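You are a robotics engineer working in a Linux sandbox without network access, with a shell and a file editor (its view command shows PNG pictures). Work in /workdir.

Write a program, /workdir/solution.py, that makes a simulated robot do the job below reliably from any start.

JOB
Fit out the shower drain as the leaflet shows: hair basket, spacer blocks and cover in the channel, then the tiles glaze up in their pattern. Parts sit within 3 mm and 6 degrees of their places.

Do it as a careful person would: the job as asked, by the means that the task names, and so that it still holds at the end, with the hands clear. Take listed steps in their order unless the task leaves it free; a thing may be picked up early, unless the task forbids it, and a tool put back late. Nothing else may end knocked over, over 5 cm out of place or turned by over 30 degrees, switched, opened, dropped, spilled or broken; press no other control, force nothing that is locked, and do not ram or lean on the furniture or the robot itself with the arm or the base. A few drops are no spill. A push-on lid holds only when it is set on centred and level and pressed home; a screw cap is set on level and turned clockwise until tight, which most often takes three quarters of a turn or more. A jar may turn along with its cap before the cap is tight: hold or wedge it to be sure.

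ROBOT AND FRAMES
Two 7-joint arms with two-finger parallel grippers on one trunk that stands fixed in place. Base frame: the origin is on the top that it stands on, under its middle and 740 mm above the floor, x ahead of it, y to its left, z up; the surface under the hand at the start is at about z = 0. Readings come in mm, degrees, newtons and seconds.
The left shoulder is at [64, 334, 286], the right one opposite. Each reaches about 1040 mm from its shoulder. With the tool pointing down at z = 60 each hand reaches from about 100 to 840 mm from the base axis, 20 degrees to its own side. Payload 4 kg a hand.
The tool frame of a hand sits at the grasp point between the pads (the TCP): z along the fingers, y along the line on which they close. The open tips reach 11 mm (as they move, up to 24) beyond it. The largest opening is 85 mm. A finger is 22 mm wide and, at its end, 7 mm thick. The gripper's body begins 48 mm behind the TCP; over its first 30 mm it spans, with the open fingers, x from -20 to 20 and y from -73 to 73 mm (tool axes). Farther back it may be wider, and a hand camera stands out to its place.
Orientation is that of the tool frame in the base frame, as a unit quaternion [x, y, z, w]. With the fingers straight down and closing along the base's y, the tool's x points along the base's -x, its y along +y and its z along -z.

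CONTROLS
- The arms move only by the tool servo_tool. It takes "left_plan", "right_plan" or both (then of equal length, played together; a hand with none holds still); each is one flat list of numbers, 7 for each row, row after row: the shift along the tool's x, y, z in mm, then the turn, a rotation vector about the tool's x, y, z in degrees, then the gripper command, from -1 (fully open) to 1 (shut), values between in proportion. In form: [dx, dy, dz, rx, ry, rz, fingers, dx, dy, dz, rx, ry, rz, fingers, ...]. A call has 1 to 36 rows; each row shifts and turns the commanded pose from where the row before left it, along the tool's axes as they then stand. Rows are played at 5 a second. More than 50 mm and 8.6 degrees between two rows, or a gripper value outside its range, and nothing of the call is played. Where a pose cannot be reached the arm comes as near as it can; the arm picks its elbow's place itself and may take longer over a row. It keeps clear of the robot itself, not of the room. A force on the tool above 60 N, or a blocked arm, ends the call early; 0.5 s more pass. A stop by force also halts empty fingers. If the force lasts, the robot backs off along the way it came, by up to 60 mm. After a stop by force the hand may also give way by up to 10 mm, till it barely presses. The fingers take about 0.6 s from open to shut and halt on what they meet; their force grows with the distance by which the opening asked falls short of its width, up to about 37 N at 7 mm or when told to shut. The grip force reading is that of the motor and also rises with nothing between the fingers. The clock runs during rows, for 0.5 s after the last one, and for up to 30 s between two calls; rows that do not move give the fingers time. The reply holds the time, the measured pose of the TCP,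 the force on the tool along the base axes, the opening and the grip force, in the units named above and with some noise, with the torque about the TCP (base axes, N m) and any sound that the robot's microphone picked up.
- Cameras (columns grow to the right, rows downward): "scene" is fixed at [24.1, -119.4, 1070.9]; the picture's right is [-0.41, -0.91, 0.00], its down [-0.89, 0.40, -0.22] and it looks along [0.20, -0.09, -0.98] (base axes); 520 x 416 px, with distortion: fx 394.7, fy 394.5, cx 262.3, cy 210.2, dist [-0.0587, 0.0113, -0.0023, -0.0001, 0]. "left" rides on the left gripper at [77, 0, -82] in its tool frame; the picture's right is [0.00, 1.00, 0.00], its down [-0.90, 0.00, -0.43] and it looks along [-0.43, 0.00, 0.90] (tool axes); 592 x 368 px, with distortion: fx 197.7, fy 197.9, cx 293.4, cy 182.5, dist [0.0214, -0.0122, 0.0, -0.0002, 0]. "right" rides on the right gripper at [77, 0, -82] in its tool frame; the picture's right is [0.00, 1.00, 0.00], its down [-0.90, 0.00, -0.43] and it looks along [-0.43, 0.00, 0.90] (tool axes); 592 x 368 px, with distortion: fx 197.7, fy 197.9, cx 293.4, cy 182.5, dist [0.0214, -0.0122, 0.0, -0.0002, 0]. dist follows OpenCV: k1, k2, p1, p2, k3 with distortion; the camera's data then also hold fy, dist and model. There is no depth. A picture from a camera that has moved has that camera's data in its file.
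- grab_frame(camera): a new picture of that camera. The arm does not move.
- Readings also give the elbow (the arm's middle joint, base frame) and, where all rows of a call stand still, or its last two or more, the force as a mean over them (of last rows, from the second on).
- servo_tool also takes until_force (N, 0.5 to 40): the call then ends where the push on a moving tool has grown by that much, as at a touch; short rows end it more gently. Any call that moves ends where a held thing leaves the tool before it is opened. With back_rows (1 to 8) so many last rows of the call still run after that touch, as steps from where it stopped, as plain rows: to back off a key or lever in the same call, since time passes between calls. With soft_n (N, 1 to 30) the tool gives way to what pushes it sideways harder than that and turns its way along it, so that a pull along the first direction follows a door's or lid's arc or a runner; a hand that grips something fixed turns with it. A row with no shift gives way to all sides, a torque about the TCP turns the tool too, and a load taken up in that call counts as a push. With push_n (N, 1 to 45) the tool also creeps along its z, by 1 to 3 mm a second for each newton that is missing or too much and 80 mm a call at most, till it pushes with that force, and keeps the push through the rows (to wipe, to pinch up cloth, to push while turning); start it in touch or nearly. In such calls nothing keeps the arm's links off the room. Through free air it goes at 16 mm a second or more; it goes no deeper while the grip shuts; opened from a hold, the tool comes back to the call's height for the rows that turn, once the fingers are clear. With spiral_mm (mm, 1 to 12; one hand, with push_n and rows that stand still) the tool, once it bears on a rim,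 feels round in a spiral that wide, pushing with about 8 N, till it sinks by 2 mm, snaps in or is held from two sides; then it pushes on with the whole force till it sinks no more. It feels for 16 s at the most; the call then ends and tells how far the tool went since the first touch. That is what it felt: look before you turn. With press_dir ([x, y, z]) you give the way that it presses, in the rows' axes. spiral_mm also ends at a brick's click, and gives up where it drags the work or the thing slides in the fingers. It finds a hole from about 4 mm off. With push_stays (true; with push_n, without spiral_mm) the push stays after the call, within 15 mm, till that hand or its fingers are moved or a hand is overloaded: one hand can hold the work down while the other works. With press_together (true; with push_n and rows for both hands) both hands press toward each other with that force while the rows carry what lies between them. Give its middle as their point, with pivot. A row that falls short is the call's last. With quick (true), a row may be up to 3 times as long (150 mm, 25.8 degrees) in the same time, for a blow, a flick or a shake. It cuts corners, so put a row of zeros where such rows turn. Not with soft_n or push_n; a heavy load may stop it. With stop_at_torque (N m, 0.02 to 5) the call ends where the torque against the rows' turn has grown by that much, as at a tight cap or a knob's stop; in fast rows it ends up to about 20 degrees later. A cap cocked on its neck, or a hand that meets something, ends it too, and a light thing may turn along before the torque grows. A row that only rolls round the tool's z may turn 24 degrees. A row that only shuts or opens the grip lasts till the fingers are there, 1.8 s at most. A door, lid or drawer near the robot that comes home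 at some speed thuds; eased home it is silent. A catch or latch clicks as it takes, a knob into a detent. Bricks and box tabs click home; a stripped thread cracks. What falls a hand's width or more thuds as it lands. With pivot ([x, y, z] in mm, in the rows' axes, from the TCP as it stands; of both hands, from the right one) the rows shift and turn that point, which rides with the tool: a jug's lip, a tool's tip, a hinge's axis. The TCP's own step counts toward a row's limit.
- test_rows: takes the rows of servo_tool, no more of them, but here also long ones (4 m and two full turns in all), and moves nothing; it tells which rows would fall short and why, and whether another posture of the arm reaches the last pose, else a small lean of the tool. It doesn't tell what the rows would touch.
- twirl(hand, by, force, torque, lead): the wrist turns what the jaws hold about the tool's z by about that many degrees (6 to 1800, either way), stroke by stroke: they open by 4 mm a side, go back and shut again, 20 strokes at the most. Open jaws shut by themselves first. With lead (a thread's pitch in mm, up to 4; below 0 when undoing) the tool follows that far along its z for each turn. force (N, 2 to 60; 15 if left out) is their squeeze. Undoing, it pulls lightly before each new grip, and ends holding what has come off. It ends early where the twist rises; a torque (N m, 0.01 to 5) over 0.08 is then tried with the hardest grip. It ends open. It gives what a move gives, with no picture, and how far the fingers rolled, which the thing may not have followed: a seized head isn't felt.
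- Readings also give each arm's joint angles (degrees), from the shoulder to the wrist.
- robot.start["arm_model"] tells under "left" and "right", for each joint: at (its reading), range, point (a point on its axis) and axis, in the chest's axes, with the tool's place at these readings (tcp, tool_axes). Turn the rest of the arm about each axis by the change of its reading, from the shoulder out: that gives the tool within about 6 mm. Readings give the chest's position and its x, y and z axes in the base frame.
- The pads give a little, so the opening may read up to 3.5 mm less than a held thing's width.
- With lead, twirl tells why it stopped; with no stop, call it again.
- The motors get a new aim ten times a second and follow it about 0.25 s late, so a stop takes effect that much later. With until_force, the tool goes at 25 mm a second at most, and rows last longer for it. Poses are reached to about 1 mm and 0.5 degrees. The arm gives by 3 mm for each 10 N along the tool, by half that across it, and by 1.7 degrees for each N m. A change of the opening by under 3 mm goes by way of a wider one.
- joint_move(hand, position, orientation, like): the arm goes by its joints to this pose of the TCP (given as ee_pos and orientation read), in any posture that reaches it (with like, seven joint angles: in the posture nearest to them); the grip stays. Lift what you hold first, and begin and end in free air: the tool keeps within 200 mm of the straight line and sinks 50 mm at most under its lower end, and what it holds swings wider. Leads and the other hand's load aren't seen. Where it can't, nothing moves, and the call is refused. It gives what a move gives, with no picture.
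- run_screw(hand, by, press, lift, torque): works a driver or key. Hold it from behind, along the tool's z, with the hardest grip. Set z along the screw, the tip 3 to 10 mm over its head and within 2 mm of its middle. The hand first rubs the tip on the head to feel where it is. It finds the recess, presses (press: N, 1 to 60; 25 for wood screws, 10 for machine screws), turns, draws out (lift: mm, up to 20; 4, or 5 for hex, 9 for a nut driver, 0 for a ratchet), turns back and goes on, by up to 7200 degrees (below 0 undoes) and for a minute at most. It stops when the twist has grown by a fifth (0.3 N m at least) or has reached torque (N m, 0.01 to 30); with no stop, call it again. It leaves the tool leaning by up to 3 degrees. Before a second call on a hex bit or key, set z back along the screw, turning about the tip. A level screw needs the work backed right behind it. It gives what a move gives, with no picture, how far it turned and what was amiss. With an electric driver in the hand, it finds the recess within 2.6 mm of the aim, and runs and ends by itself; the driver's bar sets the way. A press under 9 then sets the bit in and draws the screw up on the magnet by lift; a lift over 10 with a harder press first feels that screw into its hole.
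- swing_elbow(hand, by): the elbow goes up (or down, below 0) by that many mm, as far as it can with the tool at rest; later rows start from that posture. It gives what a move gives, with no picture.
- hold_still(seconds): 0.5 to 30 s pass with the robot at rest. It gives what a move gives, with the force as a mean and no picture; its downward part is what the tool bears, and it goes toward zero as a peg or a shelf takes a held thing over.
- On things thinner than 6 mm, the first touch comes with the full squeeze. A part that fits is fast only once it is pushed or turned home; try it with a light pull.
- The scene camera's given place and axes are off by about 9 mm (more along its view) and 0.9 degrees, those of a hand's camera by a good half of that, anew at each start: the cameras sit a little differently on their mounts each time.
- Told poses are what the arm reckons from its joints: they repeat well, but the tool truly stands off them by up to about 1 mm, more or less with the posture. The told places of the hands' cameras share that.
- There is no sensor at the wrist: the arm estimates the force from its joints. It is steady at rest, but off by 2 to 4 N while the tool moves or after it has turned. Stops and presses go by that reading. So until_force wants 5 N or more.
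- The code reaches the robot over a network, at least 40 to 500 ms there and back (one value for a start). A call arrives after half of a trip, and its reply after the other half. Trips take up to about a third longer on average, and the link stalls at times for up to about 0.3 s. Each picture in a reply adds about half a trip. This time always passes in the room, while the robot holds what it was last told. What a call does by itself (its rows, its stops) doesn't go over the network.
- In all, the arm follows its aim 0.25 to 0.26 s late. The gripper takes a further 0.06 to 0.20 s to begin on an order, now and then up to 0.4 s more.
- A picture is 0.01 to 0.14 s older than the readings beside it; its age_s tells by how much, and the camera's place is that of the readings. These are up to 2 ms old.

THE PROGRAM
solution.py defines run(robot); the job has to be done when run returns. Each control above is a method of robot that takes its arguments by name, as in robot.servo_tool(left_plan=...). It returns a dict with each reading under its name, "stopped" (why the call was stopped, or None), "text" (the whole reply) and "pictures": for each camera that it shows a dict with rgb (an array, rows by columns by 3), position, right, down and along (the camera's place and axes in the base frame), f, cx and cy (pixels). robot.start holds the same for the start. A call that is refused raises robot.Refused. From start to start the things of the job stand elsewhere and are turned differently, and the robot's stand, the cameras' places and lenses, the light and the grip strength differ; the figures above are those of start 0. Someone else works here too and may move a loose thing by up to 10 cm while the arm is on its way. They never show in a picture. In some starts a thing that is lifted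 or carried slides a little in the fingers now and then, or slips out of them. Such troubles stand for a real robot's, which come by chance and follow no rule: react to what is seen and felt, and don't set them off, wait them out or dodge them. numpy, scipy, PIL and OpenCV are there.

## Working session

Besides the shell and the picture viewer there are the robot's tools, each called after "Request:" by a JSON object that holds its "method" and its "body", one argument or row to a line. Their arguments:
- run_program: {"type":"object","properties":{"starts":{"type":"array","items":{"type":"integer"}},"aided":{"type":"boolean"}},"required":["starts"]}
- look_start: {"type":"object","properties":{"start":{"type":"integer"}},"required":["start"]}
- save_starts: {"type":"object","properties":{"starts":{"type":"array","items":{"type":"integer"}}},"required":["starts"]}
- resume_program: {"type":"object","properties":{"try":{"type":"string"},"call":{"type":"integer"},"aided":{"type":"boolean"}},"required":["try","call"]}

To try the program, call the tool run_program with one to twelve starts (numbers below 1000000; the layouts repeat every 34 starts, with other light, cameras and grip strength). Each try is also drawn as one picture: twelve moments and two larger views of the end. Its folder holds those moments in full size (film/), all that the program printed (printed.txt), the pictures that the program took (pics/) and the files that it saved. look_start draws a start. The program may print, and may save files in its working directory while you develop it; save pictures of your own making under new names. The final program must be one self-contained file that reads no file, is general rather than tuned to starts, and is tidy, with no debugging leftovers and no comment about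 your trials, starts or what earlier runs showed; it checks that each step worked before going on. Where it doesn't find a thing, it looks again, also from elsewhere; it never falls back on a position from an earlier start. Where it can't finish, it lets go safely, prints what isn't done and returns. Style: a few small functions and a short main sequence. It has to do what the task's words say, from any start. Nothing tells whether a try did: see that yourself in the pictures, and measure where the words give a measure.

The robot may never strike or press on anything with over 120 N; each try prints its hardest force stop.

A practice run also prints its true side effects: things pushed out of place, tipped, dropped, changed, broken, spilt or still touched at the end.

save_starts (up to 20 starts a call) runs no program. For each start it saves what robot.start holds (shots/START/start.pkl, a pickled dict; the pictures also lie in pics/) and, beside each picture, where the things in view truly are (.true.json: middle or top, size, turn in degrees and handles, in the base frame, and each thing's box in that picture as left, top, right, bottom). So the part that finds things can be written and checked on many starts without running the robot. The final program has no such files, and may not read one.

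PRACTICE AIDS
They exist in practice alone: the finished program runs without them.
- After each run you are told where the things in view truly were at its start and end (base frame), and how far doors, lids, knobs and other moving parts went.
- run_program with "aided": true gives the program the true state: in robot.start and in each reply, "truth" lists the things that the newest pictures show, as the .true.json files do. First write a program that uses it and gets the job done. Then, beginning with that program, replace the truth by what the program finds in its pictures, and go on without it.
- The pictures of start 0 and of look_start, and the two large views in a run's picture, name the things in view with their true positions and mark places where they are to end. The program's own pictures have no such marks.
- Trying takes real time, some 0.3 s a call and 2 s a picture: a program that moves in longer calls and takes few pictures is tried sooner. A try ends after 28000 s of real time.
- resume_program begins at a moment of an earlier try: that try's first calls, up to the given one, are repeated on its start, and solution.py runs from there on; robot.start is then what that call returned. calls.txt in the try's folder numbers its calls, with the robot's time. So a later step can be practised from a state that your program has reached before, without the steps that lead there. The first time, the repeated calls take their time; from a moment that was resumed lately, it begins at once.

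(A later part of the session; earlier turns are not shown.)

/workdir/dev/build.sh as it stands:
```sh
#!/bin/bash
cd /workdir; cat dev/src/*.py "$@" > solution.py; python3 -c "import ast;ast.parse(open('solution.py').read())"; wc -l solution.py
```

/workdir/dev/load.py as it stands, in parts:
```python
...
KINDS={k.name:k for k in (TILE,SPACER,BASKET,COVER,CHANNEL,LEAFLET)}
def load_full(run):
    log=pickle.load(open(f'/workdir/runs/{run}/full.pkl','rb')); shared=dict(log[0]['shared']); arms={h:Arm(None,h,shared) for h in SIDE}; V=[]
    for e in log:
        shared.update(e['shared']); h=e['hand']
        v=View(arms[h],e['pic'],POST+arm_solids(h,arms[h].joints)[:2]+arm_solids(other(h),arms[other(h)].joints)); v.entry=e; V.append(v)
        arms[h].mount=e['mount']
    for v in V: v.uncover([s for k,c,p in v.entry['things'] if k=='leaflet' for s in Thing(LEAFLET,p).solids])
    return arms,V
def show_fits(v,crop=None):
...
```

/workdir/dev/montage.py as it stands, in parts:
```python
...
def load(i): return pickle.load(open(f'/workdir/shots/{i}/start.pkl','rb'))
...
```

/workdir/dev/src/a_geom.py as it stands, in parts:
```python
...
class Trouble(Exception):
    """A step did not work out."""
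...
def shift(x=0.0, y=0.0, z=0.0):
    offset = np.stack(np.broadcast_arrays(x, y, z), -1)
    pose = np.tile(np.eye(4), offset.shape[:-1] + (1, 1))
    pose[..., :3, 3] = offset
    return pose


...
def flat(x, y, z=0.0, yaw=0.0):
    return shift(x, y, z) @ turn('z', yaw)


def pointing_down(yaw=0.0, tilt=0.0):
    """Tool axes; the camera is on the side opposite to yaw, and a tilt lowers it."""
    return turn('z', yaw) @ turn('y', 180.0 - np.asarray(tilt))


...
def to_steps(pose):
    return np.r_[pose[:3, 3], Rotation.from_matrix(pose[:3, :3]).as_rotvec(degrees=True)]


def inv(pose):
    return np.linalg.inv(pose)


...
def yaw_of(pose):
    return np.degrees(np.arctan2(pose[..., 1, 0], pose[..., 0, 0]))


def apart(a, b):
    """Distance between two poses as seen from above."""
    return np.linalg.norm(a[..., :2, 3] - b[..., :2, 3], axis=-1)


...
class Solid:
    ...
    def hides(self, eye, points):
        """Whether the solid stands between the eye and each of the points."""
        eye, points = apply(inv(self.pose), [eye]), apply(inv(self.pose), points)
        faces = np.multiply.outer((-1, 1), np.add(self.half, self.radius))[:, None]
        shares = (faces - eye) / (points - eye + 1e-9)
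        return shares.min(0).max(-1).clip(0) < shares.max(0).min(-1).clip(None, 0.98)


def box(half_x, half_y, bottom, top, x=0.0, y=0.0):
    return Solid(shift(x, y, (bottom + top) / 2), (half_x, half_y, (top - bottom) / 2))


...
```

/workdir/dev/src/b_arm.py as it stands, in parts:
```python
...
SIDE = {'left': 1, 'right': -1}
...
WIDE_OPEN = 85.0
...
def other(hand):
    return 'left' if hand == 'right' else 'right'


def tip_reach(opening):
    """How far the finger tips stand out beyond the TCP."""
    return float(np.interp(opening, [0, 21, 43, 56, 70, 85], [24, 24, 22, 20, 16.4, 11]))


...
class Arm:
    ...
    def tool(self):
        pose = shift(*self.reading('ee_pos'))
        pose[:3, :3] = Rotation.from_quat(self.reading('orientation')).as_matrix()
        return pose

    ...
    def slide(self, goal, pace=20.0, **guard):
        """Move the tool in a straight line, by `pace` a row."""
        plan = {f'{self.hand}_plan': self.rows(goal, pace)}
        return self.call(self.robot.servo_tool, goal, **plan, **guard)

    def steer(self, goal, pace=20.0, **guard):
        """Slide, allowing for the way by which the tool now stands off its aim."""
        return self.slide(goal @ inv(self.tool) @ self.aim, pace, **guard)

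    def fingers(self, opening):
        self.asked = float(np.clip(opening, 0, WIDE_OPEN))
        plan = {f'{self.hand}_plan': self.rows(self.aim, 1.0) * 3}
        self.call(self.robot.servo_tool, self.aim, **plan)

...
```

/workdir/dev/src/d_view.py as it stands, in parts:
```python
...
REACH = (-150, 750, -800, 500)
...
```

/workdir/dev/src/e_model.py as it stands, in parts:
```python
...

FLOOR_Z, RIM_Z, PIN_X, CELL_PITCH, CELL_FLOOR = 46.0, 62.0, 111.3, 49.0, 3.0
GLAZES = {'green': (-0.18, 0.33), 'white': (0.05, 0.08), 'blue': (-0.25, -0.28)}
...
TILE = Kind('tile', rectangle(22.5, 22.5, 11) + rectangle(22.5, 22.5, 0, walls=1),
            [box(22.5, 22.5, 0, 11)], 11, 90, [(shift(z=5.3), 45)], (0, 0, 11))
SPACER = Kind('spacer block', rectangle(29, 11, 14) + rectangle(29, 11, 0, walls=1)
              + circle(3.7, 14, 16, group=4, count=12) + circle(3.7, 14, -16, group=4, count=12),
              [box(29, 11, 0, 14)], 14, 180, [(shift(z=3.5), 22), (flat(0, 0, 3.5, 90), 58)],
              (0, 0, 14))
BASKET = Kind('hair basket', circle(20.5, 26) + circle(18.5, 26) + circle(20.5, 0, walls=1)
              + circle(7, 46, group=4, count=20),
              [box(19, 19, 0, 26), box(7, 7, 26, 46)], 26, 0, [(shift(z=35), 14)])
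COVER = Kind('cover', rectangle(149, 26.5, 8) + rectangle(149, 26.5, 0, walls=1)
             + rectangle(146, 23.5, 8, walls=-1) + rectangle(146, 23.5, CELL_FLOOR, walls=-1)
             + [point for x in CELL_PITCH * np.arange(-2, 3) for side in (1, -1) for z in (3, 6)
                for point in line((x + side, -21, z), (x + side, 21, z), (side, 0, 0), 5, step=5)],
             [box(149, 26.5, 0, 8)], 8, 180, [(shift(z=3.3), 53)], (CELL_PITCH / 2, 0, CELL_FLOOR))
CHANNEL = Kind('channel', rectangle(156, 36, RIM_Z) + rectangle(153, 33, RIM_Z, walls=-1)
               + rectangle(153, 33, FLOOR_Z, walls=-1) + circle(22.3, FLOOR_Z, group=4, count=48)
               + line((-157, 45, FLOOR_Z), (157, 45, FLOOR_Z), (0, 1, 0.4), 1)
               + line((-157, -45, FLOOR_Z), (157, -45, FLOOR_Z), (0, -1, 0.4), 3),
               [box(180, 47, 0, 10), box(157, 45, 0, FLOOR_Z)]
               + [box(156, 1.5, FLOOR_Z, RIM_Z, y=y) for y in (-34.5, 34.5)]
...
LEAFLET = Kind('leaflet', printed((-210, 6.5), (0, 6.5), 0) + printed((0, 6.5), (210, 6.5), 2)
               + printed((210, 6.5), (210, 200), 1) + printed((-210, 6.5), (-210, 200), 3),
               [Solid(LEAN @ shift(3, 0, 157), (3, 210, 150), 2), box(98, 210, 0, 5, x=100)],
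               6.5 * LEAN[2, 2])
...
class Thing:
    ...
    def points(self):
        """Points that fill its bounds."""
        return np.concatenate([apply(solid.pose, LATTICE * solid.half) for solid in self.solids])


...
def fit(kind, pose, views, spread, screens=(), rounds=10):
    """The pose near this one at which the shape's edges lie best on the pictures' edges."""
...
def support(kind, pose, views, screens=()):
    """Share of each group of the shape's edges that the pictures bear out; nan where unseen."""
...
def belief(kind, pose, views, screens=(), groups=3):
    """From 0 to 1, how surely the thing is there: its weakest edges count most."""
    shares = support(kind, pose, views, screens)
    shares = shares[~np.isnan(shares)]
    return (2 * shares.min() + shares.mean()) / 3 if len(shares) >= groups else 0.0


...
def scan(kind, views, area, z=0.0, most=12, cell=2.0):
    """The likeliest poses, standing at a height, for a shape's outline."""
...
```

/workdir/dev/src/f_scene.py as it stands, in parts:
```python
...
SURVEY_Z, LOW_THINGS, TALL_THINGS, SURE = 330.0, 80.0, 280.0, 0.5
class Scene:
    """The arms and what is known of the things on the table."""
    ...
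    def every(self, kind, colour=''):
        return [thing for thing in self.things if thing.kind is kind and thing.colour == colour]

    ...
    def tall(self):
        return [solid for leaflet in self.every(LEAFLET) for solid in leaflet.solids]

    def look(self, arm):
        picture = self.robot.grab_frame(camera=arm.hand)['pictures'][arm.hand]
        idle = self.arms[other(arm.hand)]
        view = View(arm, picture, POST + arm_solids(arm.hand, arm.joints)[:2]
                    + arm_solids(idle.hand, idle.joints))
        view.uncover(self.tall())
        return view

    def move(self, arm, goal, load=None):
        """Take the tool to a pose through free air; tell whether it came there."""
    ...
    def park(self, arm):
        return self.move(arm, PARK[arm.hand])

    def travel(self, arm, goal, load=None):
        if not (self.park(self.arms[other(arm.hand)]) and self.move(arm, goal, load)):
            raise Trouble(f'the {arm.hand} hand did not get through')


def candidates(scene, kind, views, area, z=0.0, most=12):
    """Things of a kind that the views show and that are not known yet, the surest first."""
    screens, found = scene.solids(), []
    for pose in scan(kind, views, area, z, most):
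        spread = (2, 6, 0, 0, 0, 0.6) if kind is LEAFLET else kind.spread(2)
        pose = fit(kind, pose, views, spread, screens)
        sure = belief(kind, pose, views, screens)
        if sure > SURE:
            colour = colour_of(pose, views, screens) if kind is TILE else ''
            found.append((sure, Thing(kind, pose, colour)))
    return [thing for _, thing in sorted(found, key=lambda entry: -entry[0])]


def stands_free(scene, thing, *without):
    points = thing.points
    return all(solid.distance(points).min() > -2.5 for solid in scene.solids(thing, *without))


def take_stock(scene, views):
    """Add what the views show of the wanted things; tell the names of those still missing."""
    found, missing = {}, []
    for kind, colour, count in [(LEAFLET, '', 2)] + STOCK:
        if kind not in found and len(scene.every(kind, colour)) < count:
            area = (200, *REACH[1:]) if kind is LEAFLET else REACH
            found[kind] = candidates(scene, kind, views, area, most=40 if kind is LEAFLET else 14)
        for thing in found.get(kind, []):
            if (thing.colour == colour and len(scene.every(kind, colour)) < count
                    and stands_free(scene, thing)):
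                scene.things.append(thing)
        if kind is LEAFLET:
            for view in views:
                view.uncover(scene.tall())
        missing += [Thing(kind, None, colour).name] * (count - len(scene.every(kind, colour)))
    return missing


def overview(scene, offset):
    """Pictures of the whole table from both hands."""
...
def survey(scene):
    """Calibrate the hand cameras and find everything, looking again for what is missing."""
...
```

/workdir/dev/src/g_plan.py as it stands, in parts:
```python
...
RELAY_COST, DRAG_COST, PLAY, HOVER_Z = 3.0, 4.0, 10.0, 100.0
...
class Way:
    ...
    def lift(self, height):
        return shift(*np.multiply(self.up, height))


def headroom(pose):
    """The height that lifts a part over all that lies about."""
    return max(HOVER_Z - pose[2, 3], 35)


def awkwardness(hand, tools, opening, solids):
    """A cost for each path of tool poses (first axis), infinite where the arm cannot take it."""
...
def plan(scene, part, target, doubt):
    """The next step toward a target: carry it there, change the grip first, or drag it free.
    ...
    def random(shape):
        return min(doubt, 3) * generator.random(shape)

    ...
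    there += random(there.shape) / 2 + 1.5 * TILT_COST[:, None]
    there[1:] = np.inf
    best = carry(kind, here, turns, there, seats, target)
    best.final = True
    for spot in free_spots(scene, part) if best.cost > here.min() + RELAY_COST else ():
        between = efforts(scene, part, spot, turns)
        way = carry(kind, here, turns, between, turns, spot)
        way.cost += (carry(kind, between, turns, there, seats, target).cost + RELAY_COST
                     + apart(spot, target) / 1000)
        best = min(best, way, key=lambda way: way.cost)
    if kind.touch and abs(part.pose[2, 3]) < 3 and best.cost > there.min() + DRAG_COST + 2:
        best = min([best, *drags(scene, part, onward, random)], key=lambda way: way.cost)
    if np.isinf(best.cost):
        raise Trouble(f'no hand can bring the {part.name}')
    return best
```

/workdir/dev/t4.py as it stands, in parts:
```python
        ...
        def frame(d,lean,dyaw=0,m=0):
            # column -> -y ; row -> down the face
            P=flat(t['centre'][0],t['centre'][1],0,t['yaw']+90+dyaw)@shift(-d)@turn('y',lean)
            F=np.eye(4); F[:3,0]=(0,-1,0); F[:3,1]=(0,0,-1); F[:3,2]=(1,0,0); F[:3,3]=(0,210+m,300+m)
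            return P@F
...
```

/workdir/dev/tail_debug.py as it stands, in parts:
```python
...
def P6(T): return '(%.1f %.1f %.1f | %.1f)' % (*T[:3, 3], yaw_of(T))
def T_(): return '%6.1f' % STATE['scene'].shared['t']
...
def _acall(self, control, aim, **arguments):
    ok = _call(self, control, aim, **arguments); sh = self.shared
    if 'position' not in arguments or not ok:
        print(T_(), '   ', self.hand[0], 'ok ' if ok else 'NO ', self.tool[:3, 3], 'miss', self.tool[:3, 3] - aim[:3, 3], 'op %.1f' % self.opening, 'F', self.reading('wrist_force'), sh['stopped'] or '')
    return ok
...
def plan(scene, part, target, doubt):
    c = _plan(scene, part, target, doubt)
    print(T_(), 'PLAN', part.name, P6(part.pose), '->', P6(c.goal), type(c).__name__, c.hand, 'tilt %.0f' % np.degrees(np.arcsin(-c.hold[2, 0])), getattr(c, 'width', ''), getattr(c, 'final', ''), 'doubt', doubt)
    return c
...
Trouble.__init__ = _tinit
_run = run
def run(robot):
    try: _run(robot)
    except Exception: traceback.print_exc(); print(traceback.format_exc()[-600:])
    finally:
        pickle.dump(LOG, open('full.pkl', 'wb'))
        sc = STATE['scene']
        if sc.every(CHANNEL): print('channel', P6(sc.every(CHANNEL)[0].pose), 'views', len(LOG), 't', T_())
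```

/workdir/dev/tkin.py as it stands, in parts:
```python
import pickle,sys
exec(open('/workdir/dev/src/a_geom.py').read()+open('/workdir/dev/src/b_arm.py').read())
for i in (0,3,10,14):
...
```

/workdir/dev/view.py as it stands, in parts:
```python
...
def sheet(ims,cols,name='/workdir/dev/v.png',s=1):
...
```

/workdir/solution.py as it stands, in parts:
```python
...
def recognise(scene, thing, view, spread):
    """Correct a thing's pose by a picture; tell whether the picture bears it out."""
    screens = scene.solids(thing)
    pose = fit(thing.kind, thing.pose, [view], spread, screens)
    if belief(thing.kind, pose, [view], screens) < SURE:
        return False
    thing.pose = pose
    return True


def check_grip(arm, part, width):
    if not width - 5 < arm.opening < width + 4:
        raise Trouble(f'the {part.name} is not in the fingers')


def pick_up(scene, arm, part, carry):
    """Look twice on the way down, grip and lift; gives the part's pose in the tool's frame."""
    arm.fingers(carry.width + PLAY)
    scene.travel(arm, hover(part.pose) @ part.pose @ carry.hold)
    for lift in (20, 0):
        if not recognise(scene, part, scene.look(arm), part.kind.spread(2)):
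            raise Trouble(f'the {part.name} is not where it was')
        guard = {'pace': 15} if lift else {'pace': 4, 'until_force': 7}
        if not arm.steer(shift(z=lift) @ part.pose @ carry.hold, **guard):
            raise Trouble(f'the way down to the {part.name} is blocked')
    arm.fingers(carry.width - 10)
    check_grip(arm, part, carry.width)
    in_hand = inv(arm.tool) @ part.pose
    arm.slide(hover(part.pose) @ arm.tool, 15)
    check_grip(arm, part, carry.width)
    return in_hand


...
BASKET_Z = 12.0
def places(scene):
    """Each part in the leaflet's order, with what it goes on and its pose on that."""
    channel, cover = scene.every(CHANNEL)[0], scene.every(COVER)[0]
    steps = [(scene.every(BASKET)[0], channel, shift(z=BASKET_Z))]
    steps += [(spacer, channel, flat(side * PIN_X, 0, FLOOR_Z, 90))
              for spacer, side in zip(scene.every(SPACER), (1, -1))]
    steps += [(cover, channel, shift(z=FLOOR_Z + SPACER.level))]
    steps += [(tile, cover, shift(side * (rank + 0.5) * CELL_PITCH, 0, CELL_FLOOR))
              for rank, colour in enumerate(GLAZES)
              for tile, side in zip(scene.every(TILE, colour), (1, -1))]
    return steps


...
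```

```bash
cd /workdir; python3 - <<'E'
p='/workdir/dev/src/a_geom.py'; s=open(p).read()
s=s.replace("np.add(self.half, self.radius))[:, None]","np.add(self.half, self.radius + 1))[:, None]")
open(p,'w').write(s)
p='/workdir/dev/src/f_scene.py'; s=open(p).read()
s=s.replace('''def candidates(scene, kind, views, area, z=0.0, most=12):
    """Things of a kind that the views show and that are not known yet, the surest first."""
    screens, found = scene.solids(), []
    for pose in scan(kind, views, area, z, most):
        spread = (2, 6, 0, 0, 0, 0.6) if kind is LEAFLET else kind.spread(2)
''','''def candidates(scene, kind, views, area, spread, z=0.0, most=14):
    """Things of a kind that the views show and that are not known yet, the surest first."""
    screens, found = scene.solids(), []
    for pose in scan(kind, views, area, z, most):
''')
s=s.replace('''            area = (200, *REACH[1:]) if kind is LEAFLET else REACH
            found[kind] = candidates(scene, kind, views, area, most=40 if kind is LEAFLET else 14)
''','''            found[kind] = (candidates(scene, kind, views, REACH, kind.spread(2)) if kind is not LEAFLET
                           else candidates(scene, kind, views, (200, *REACH[1:]), (2, 8, 0, 0, 0, 0.6), most=40))
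''')
open(p,'w').write(s)
p='/workdir/dev/src/g_plan.py'; s=open(p).read()
s=s.replace("+ apart(spot, target) / 1000)","+ apart(spot, target) / 1000 + random(None))")
open(p,'w').write(s)
E
cat > dev/src/h_act.py <<'E'


# ---------------------------------------------------------------- looking closely

def recognise(scene, thing, view, spread):
    """Correct a thing's pose by a picture; tell whether the picture bears it out."""
    screens = scene.solids(thing)
    for widen in (1, 2.5):
        pose = fit(thing.kind, thing.pose, [view], widen * spread, screens)
        if belief(thing.kind, pose, [view], screens, groups=1) > SURE:
            thing.pose = pose
            return True
    return False


def look_round(scene, centre, sides=3):
    """Take pictures of a place from several sides, one by one."""
    yaw, tilt, distance = np.reshape(np.meshgrid(np.arange(0, 360, 30), (0, -20, 20), (170, 250)), (3, -1))
    tools = shift(*centre) @ pointing_down(yaw, tilt) @ shift(-40, 0, -distance)
    solids = scene.tall() + [box(2000, 2000, -100, LOW_THINGS + 15)]
    costs = np.array([awkwardness(hand, tools[None], WIDE_OPEN, solids) for hand in SIDE])
    costs += abs(tilt) / 20 + distance / 200
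    for _ in range(sides):
        hand, k = np.unravel_index(costs.argmin(), costs.shape)
        arm = scene.arms[list(SIDE)[hand]]
        if costs.min() < np.inf and scene.park(scene.arms[other(arm.hand)]):
            arm.fingers(WIDE_OPEN)
            if scene.move(arm, tools[k]):
                yield scene.look(arm)
        costs[:, np.cos(np.radians(yaw - yaw[k])) > 0.4] += 100
        costs[1 - hand] += 1


def find_again(scene, part):
    """Search for a part round its last known place, and then over the whole table."""
    x, y = part.pose[:2, 3]
    kind, channel = part.kind, scene.every(CHANNEL)[0]
    on_channel = np.ravel(np.sort(channel.points[:, :2], 0)[[0, -1]].T) + (-40, 40, -40, 40)

    def search(views, area):
        for place, z in [(area, 0)] + [(on_channel, z) for z in (FLOOR_Z, RIM_Z + 2, RIM_Z + 11)]:
            for spread in (kind.spread(2), kind.spread(3, 3, 3)):
                for thing in candidates(scene, kind, views, place, spread, z, most=8 if z else 16):
                    if thing.colour == part.colour and stands_free(scene, thing):
                        part.pose = thing.pose
                        return True
        return False

    scene.things.remove(part)
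    try:
        views = []
        for view in look_round(scene, (x, y, 0), 4):
            views.append(view)
            if len(views) > 1 and search(views, (x - 280, x + 280, y - 280, y + 280)):
                return
        if not search(overview(scene, flat(0, 0)), REACH):
            raise Trouble(f'the {part.name} is nowhere to be seen')
    finally:
        scene.things.append(part)


# ---------------------------------------------------------------- handling the parts

NUDGES = [(0, 0), (0, 0), (0.9, 0), (-0.9, 0), (0, 0.9), (0, -0.9)]
ENTRY = {BASKET: 34, SPACER: 10, COVER: 2, TILE: 5}


def holding(arm, way):
    return way.width - 5 < arm.opening < way.width + 4


def withdraw(arm, way):
    """Lift the hand clear of all that lies about."""
    tips = arm.tool @ shift(z=tip_reach(arm.opening))
    arm.slide(way.lift(max(HOVER_Z + 6 - tips[2, 3], 1)) @ arm.tool, 15)


def approach(scene, arm, part, way):
    """Come down to just over a part, and look at it twice on the way."""
    arm.fingers(way.width and way.width + PLAY)
    scene.travel(arm, way.lift(headroom(part.pose)) @ part.pose @ way.hold)
    for height in (22, 9):
        if not recognise(scene, part, scene.look(arm), part.kind.spread(2)):
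            raise Trouble(f'the {part.name} is not where it was')
        if not arm.steer(way.lift(height) @ part.pose @ way.hold, 5, until_force=10):
            raise Trouble(f'the way down to the {part.name} is blocked')


def drag(scene, arm, part, way):
    """Press on a part with the shut fingers and slide it along the table."""
    step = way.goal @ inv(part.pose)
    approach(scene, arm, part, way)
    arm.steer(way.lift(-3) @ part.pose @ way.hold, 2, until_force=5)
    arm.slide(step @ arm.tool, 4, push_n=7, press_dir=(-arm.tool[2, :3]).tolist())
    part.pose = step @ part.pose
    withdraw(arm, way)
    if not recognise(scene, part, scene.look(arm), part.kind.spread(4)):
        raise Trouble(f'the {part.name} did not follow the fingers')


def pick_up(scene, arm, part, way):
    """Grip a part and lift it; gives its pose in the tool's frame."""
    approach(scene, arm, part, way)
    if not arm.steer(part.pose @ way.hold, 3, until_force=7):
        raise Trouble(f'the fingers do not get round the {part.name}')
    arm.fingers(way.width - 10)
    in_hand = inv(arm.tool) @ part.pose
    if holding(arm, way):
        withdraw(arm, way)
    else:
        arm.fingers(way.width + PLAY)
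    if not holding(arm, way):
        raise Trouble(f'the {part.name} is not in the fingers')
    return in_hand


def line_up(scene, arm, part, way, in_hand, base):
    """Measure the held part and its base in one picture; gives its pose in the tool's frame."""
    part.pose = arm.tool @ in_hand
    if not holding(arm, way):
        raise Trouble(f'the {part.name} slipped out')
    view = scene.look(arm)
    if not recognise(scene, part, view, part.kind.spread(1.5, 0.7, 0.7)):
        raise Trouble(f'the {part.name} has shifted in the fingers')
    if way.final:
        recognise(scene, base, view, base.kind.spread(1.5, 0.7))
    return inv(arm.tool) @ part.pose


def put_down(scene, arm, part, way, in_hand, base):
    """Bring a held part over its place and lower it till it sits."""
    seat, entry = inv(base.pose) @ way.goal, ENTRY[part.kind] if way.final else 0

    def over(height, nudge=(0, 0)):
        return shift(z=height) @ base.pose @ seat @ shift(*nudge) @ inv(in_hand)

    part.pose = arm.tool @ in_hand
    arrived = scene.move(arm, over(headroom(way.goal)), part)
    in_hand = line_up(scene, arm, part, way, in_hand, base)
    if not (arrived and arm.steer(over(entry + 12), 5, until_force=10)):
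        raise Trouble(f'the way to the place of the {part.name} is blocked')
    for nudge in NUDGES if way.final else NUDGES[:1]:
        in_hand = line_up(scene, arm, part, way, in_hand, base)
        for height in (entry + 5, entry + 2):
            arm.steer(over(height, nudge), 2)
        arm.steer(over(-2, nudge), 1.3, until_force=5)
        part.pose = arm.tool @ in_hand
        if holding(arm, way) and arm.tool[2, 3] - over(0)[2, 3] < (1.8 if way.final else 5):
            return
        arm.slide(shift(z=8) @ arm.tool, 4)
    raise Trouble(f'the {part.name} does not go down into its place')


def let_go(scene, arm, part, way):
    """Open the fingers a little and see how the part lies."""
    arm.slide(arm.tool)
    arm.fingers(way.width + 8)
    arm.slide(shift(z=25) @ arm.tool, 6)
    return scene.look(arm)


def carry_over(scene, arm, part, way, base):
    """Take a part to the way's goal; if it will not go there, put it back."""
    in_hand = pick_up(scene, arm, part, way)
    origin = part.pose
    try:
        put_down(scene, arm, part, way, in_hand, base)
    except Trouble:
        if holding(arm, way):
            withdraw(arm, way)
            part.pose = arm.tool @ in_hand
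            scene.move(arm, shift(z=headroom(origin)) @ origin @ inv(in_hand), part)
            arm.slide(shift(z=origin[2, 3] - 2 - (arm.tool @ in_hand)[2, 3]) @ arm.tool, 4, until_force=6)
            part.pose = arm.tool @ in_hand
            let_go(scene, arm, part, way)
        raise
    view = let_go(scene, arm, part, way)
    if not recognise(scene, part, view, part.kind.spread(1.5, 0.7, 0.7)):
        raise Trouble(f'the {part.name} is not seen where it was put')
    if way.final:
        recognise(scene, base, view, base.kind.spread(0.7, 0.5))


# ---------------------------------------------------------------- the job

def leaflet_steps(scene):
    """Each part in the leaflet's order, with what it goes on and its pose on that."""
    channel, cover = scene.every(CHANNEL)[0], scene.every(COVER)[0]
    steps = [(scene.every(BASKET)[0], channel, shift(z=BASKET_Z))]
    steps += [(spacer, channel, flat(side * PIN_X, 0, FLOOR_Z, 90))
              for spacer, side in zip(scene.every(SPACER), (1, -1))]
    steps += [(cover, channel, shift(z=FLOOR_Z + SPACER.level))]
    steps += [(tile, cover, shift(side * (rank + 0.5) * CELL_PITCH, 0, CELL_FLOOR))
              for rank, colour in enumerate(GLAZES)
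              for tile, side in zip(scene.every(TILE, colour), (1, -1))]
    return steps


def seated(part, base, seat):
    error = inv(base.pose @ seat) @ part.pose
    period = part.kind.symmetry or 1
    twist = abs((yaw_of(error) + period / 2) % period - period / 2)
    return (np.linalg.norm(error[:2, 3]) < (1.5 if part.kind is COVER else 2.3) and abs(error[2, 3]) < 2.2
            and twist < 4 and error[2, 2] > np.cos(np.radians(4)))


def fit_in(scene, part, base, seat):
    """Bring a part to its seat, whatever it takes in grips, drags and fresh looks."""
    doubt = 0
    for _ in range(10):
        if seated(part, base, seat):
            return
        way = plan(scene, part, base.pose @ seat, doubt)
        arm = scene.arms[way.hand]
        try:
            if way.width:
                carry_over(scene, arm, part, way, base)
            else:
                drag(scene, arm, part, way)
            withdraw(arm, way)
        except Trouble:
            doubt += 1
            withdraw(arm, way)
            find_again(scene, part)
    raise Trouble(f'the {part.name} does not sit in its place')


def run(robot):
    scene = Scene(robot)
    try:
        survey(scene)
        for step in leaflet_steps(scene):
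            fit_in(scene, *step)
    except Trouble as trouble:
        print(f'Not finished: {trouble}.')
    for arm in scene.arms.values():
        scene.park(arm)
E
sed -i 's/^FLOOR_Z, RIM_Z, PIN_X, CELL_PITCH, CELL_FLOOR = 46.0, 62.0, 111.3, 49.0, 3.0/BASKET_Z, FLOOR_Z, RIM_Z, PIN_X, CELL_PITCH, CELL_FLOOR = 12.0, 46.0, 62.0, 111.3, 49.0, 3.0/' dev/src/e_model.py
python3 - <<'E'
p='/workdir/dev/tail_debug.py'; s=open(p).read()
s=s.replace("type(c).__name__, c.hand, 'tilt %.0f' % np.degrees(np.arcsin(-c.hold[2, 0]))","c.hand, 'tilt %.0f lean %.0f cost %.1f' % (np.degrees(np.arcsin(-c.hold[2, 0])), np.degrees(np.arccos(min(1,-c.hold[2, 2]))), c.cost)")
s=s.replace("sh['stopped'] or '')","(sh['stopped'] or '')[:90], 'G' if 'until_force' in arguments else '')")
s=s.replace("_run = run\n","""_seated = seated
def seated(part, base, seat):
    ok = _seated(part, base, seat); e = inv(base.pose @ seat) @ part.pose
    if np.linalg.norm(e[:3, 3]) < 20: print(T_(), 'SEAT', part.name, ok, e[:3, 3], 'yaw %.1f tip %.1f' % ((yaw_of(e) + 45) % 90 - 45, np.degrees(np.arccos(min(1, e[2, 2])))))
    return ok
_find_again = find_again
def find_again(scene, part):
    _find_again(scene, part); print(T_(), 'FOUND', part.name, P6(part.pose), part.pose[2, :3])
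import builtins, io
LINES = []
def print(*a):
    f = io.StringIO(); builtins.print(*a, file=f); LINES.append(f.getvalue())
_run = run
""")
s=s.replace("traceback.print_exc(); print(traceback.format_exc()[-600:])","print('CRASH', traceback.format_exc()[-900:])")
s+="""        open('dbg.txt', 'w').write(''.join(LINES))
        builtins.print(''.join(l for l in LINES if any(k in l for k in ('TROUBLE', 'CRASH', 'Not fin', 'FOUND', 'views')))[-900:])
"""
open(p,'w').write(s)
E
dev/build.sh dev/tail_debug.py
cat > dev/t13.py <<'E'
exec(open('/workdir/dev/load.py').read())
arms,V=load_full(sys.argv[1])
for k in map(int,sys.argv[2:]):
    v=V[k]; F=[]
    for name,before,after,ok,a,others in v.entry['fits']:
        K=KINDS[name]; sc=[s for k_,p in others for s in Thing(KINDS[k_],p).solids]
        p=fit(K,before,[v],K.spread(1.5,.7,.7*(name!='channel')),sc); print(k,name,to_steps(inv(before)@p),support(K,p,[v],sc),belief(K,p,[v],sc,1))
        F.append((name,before,p,True,a,others))
    v.entry['fits']=F
sheet([show_fits(V[int(k)],(120,736,312,872)) for k in sys.argv[2:]],3,s=.85)
E
python3 dev/t13.py 008_start19 23 25 28 33 34 42
```

```text
1263 solution.py
23 hair basket [-0.24  0.43  0.62 -0.78 -0.9  -0.  ] [ nan 1.   0.87 0.95 0.33] 0.48450292397660816
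23 channel [-0.93 -0.83  0.65  0.    0.   -0.11] [0.91 0.59  nan 0.74 0.94] 0.661847143553351
25 hair basket [ 0.44  0.38  0.   -0.2   0.24  0.  ] [nan nan nan nan  1.] 1.0
28 spacer block [ 0.03 -1.56 -0.6   0.28 -0.3   0.01] [ nan 0.89  nan 1.   1.  ] 0.9111111111111111
33 spacer block [ 0.01  1.   -0.72 -0.06 -0.55  0.27] [ nan 0.75 0.93 1.   1.  ] 0.8065476190476191
33 channel [ 1.86  0.6  -0.85  0.    0.   -0.05] [0.65 0.9  0.   0.75 0.7 ] 0.2003396345944571
34 spacer block [ 0.08  1.08 -0.72 -0.13 -0.12 -0.03] [nan  1.  1.  1.  1.] 1.0
34 channel [ 2.12  0.63 -0.63  0.    0.   -0.07] [0.63 0.92  nan 0.65 0.55] 0.5931868211595931
42 cover [-1.43 -0.3   0.32 -0.2  -0.25  0.03] [ nan 0.87 1.   0.85  nan] 0.8717253839205058
```

View /workdir/dev/v.png

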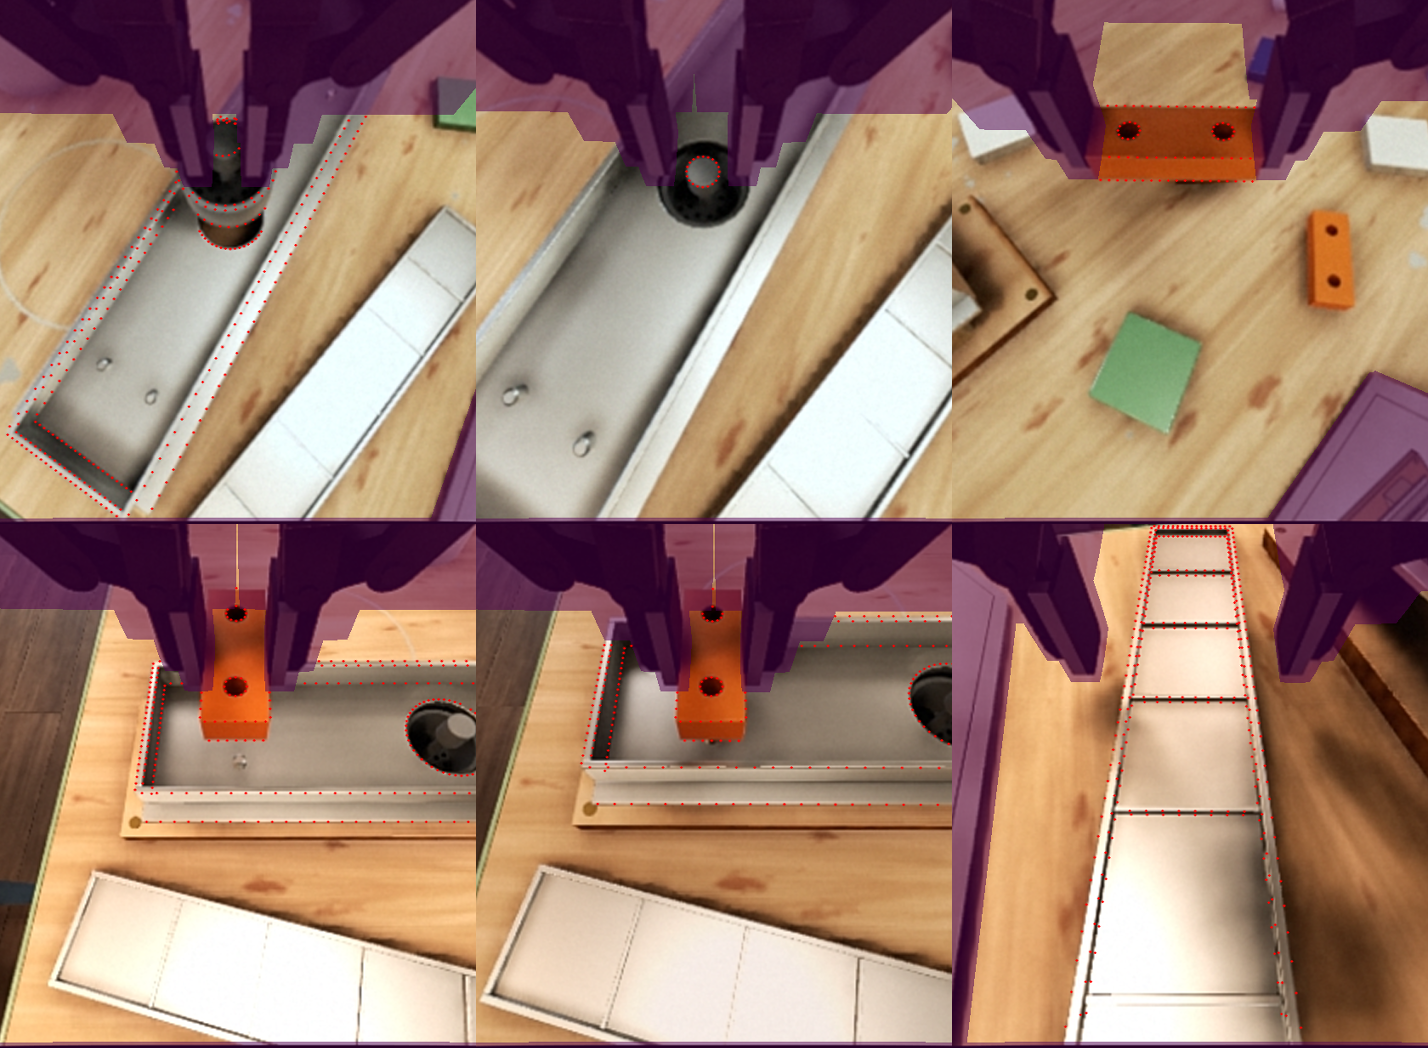

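```bash
cd /workdir && wc -l dev/src/*.py && cat dev/build.sh
```

```text
  104 dev/src/a_geom.py
  164 dev/src/b_arm.py
   44 dev/src/c_route.py
  140 dev/src/d_view.py
  224 dev/src/e_model.py
  134 dev/src/f_scene.py
  150 dev/src/g_plan.py
  237 dev/src/h_act.py
 1197 total
#!/bin/bash
cd /workdir; cat dev/src/*.py "$@" > solution.py; python3 -c "import ast;ast.parse(open('solution.py').read())"; wc -l solution.py
```

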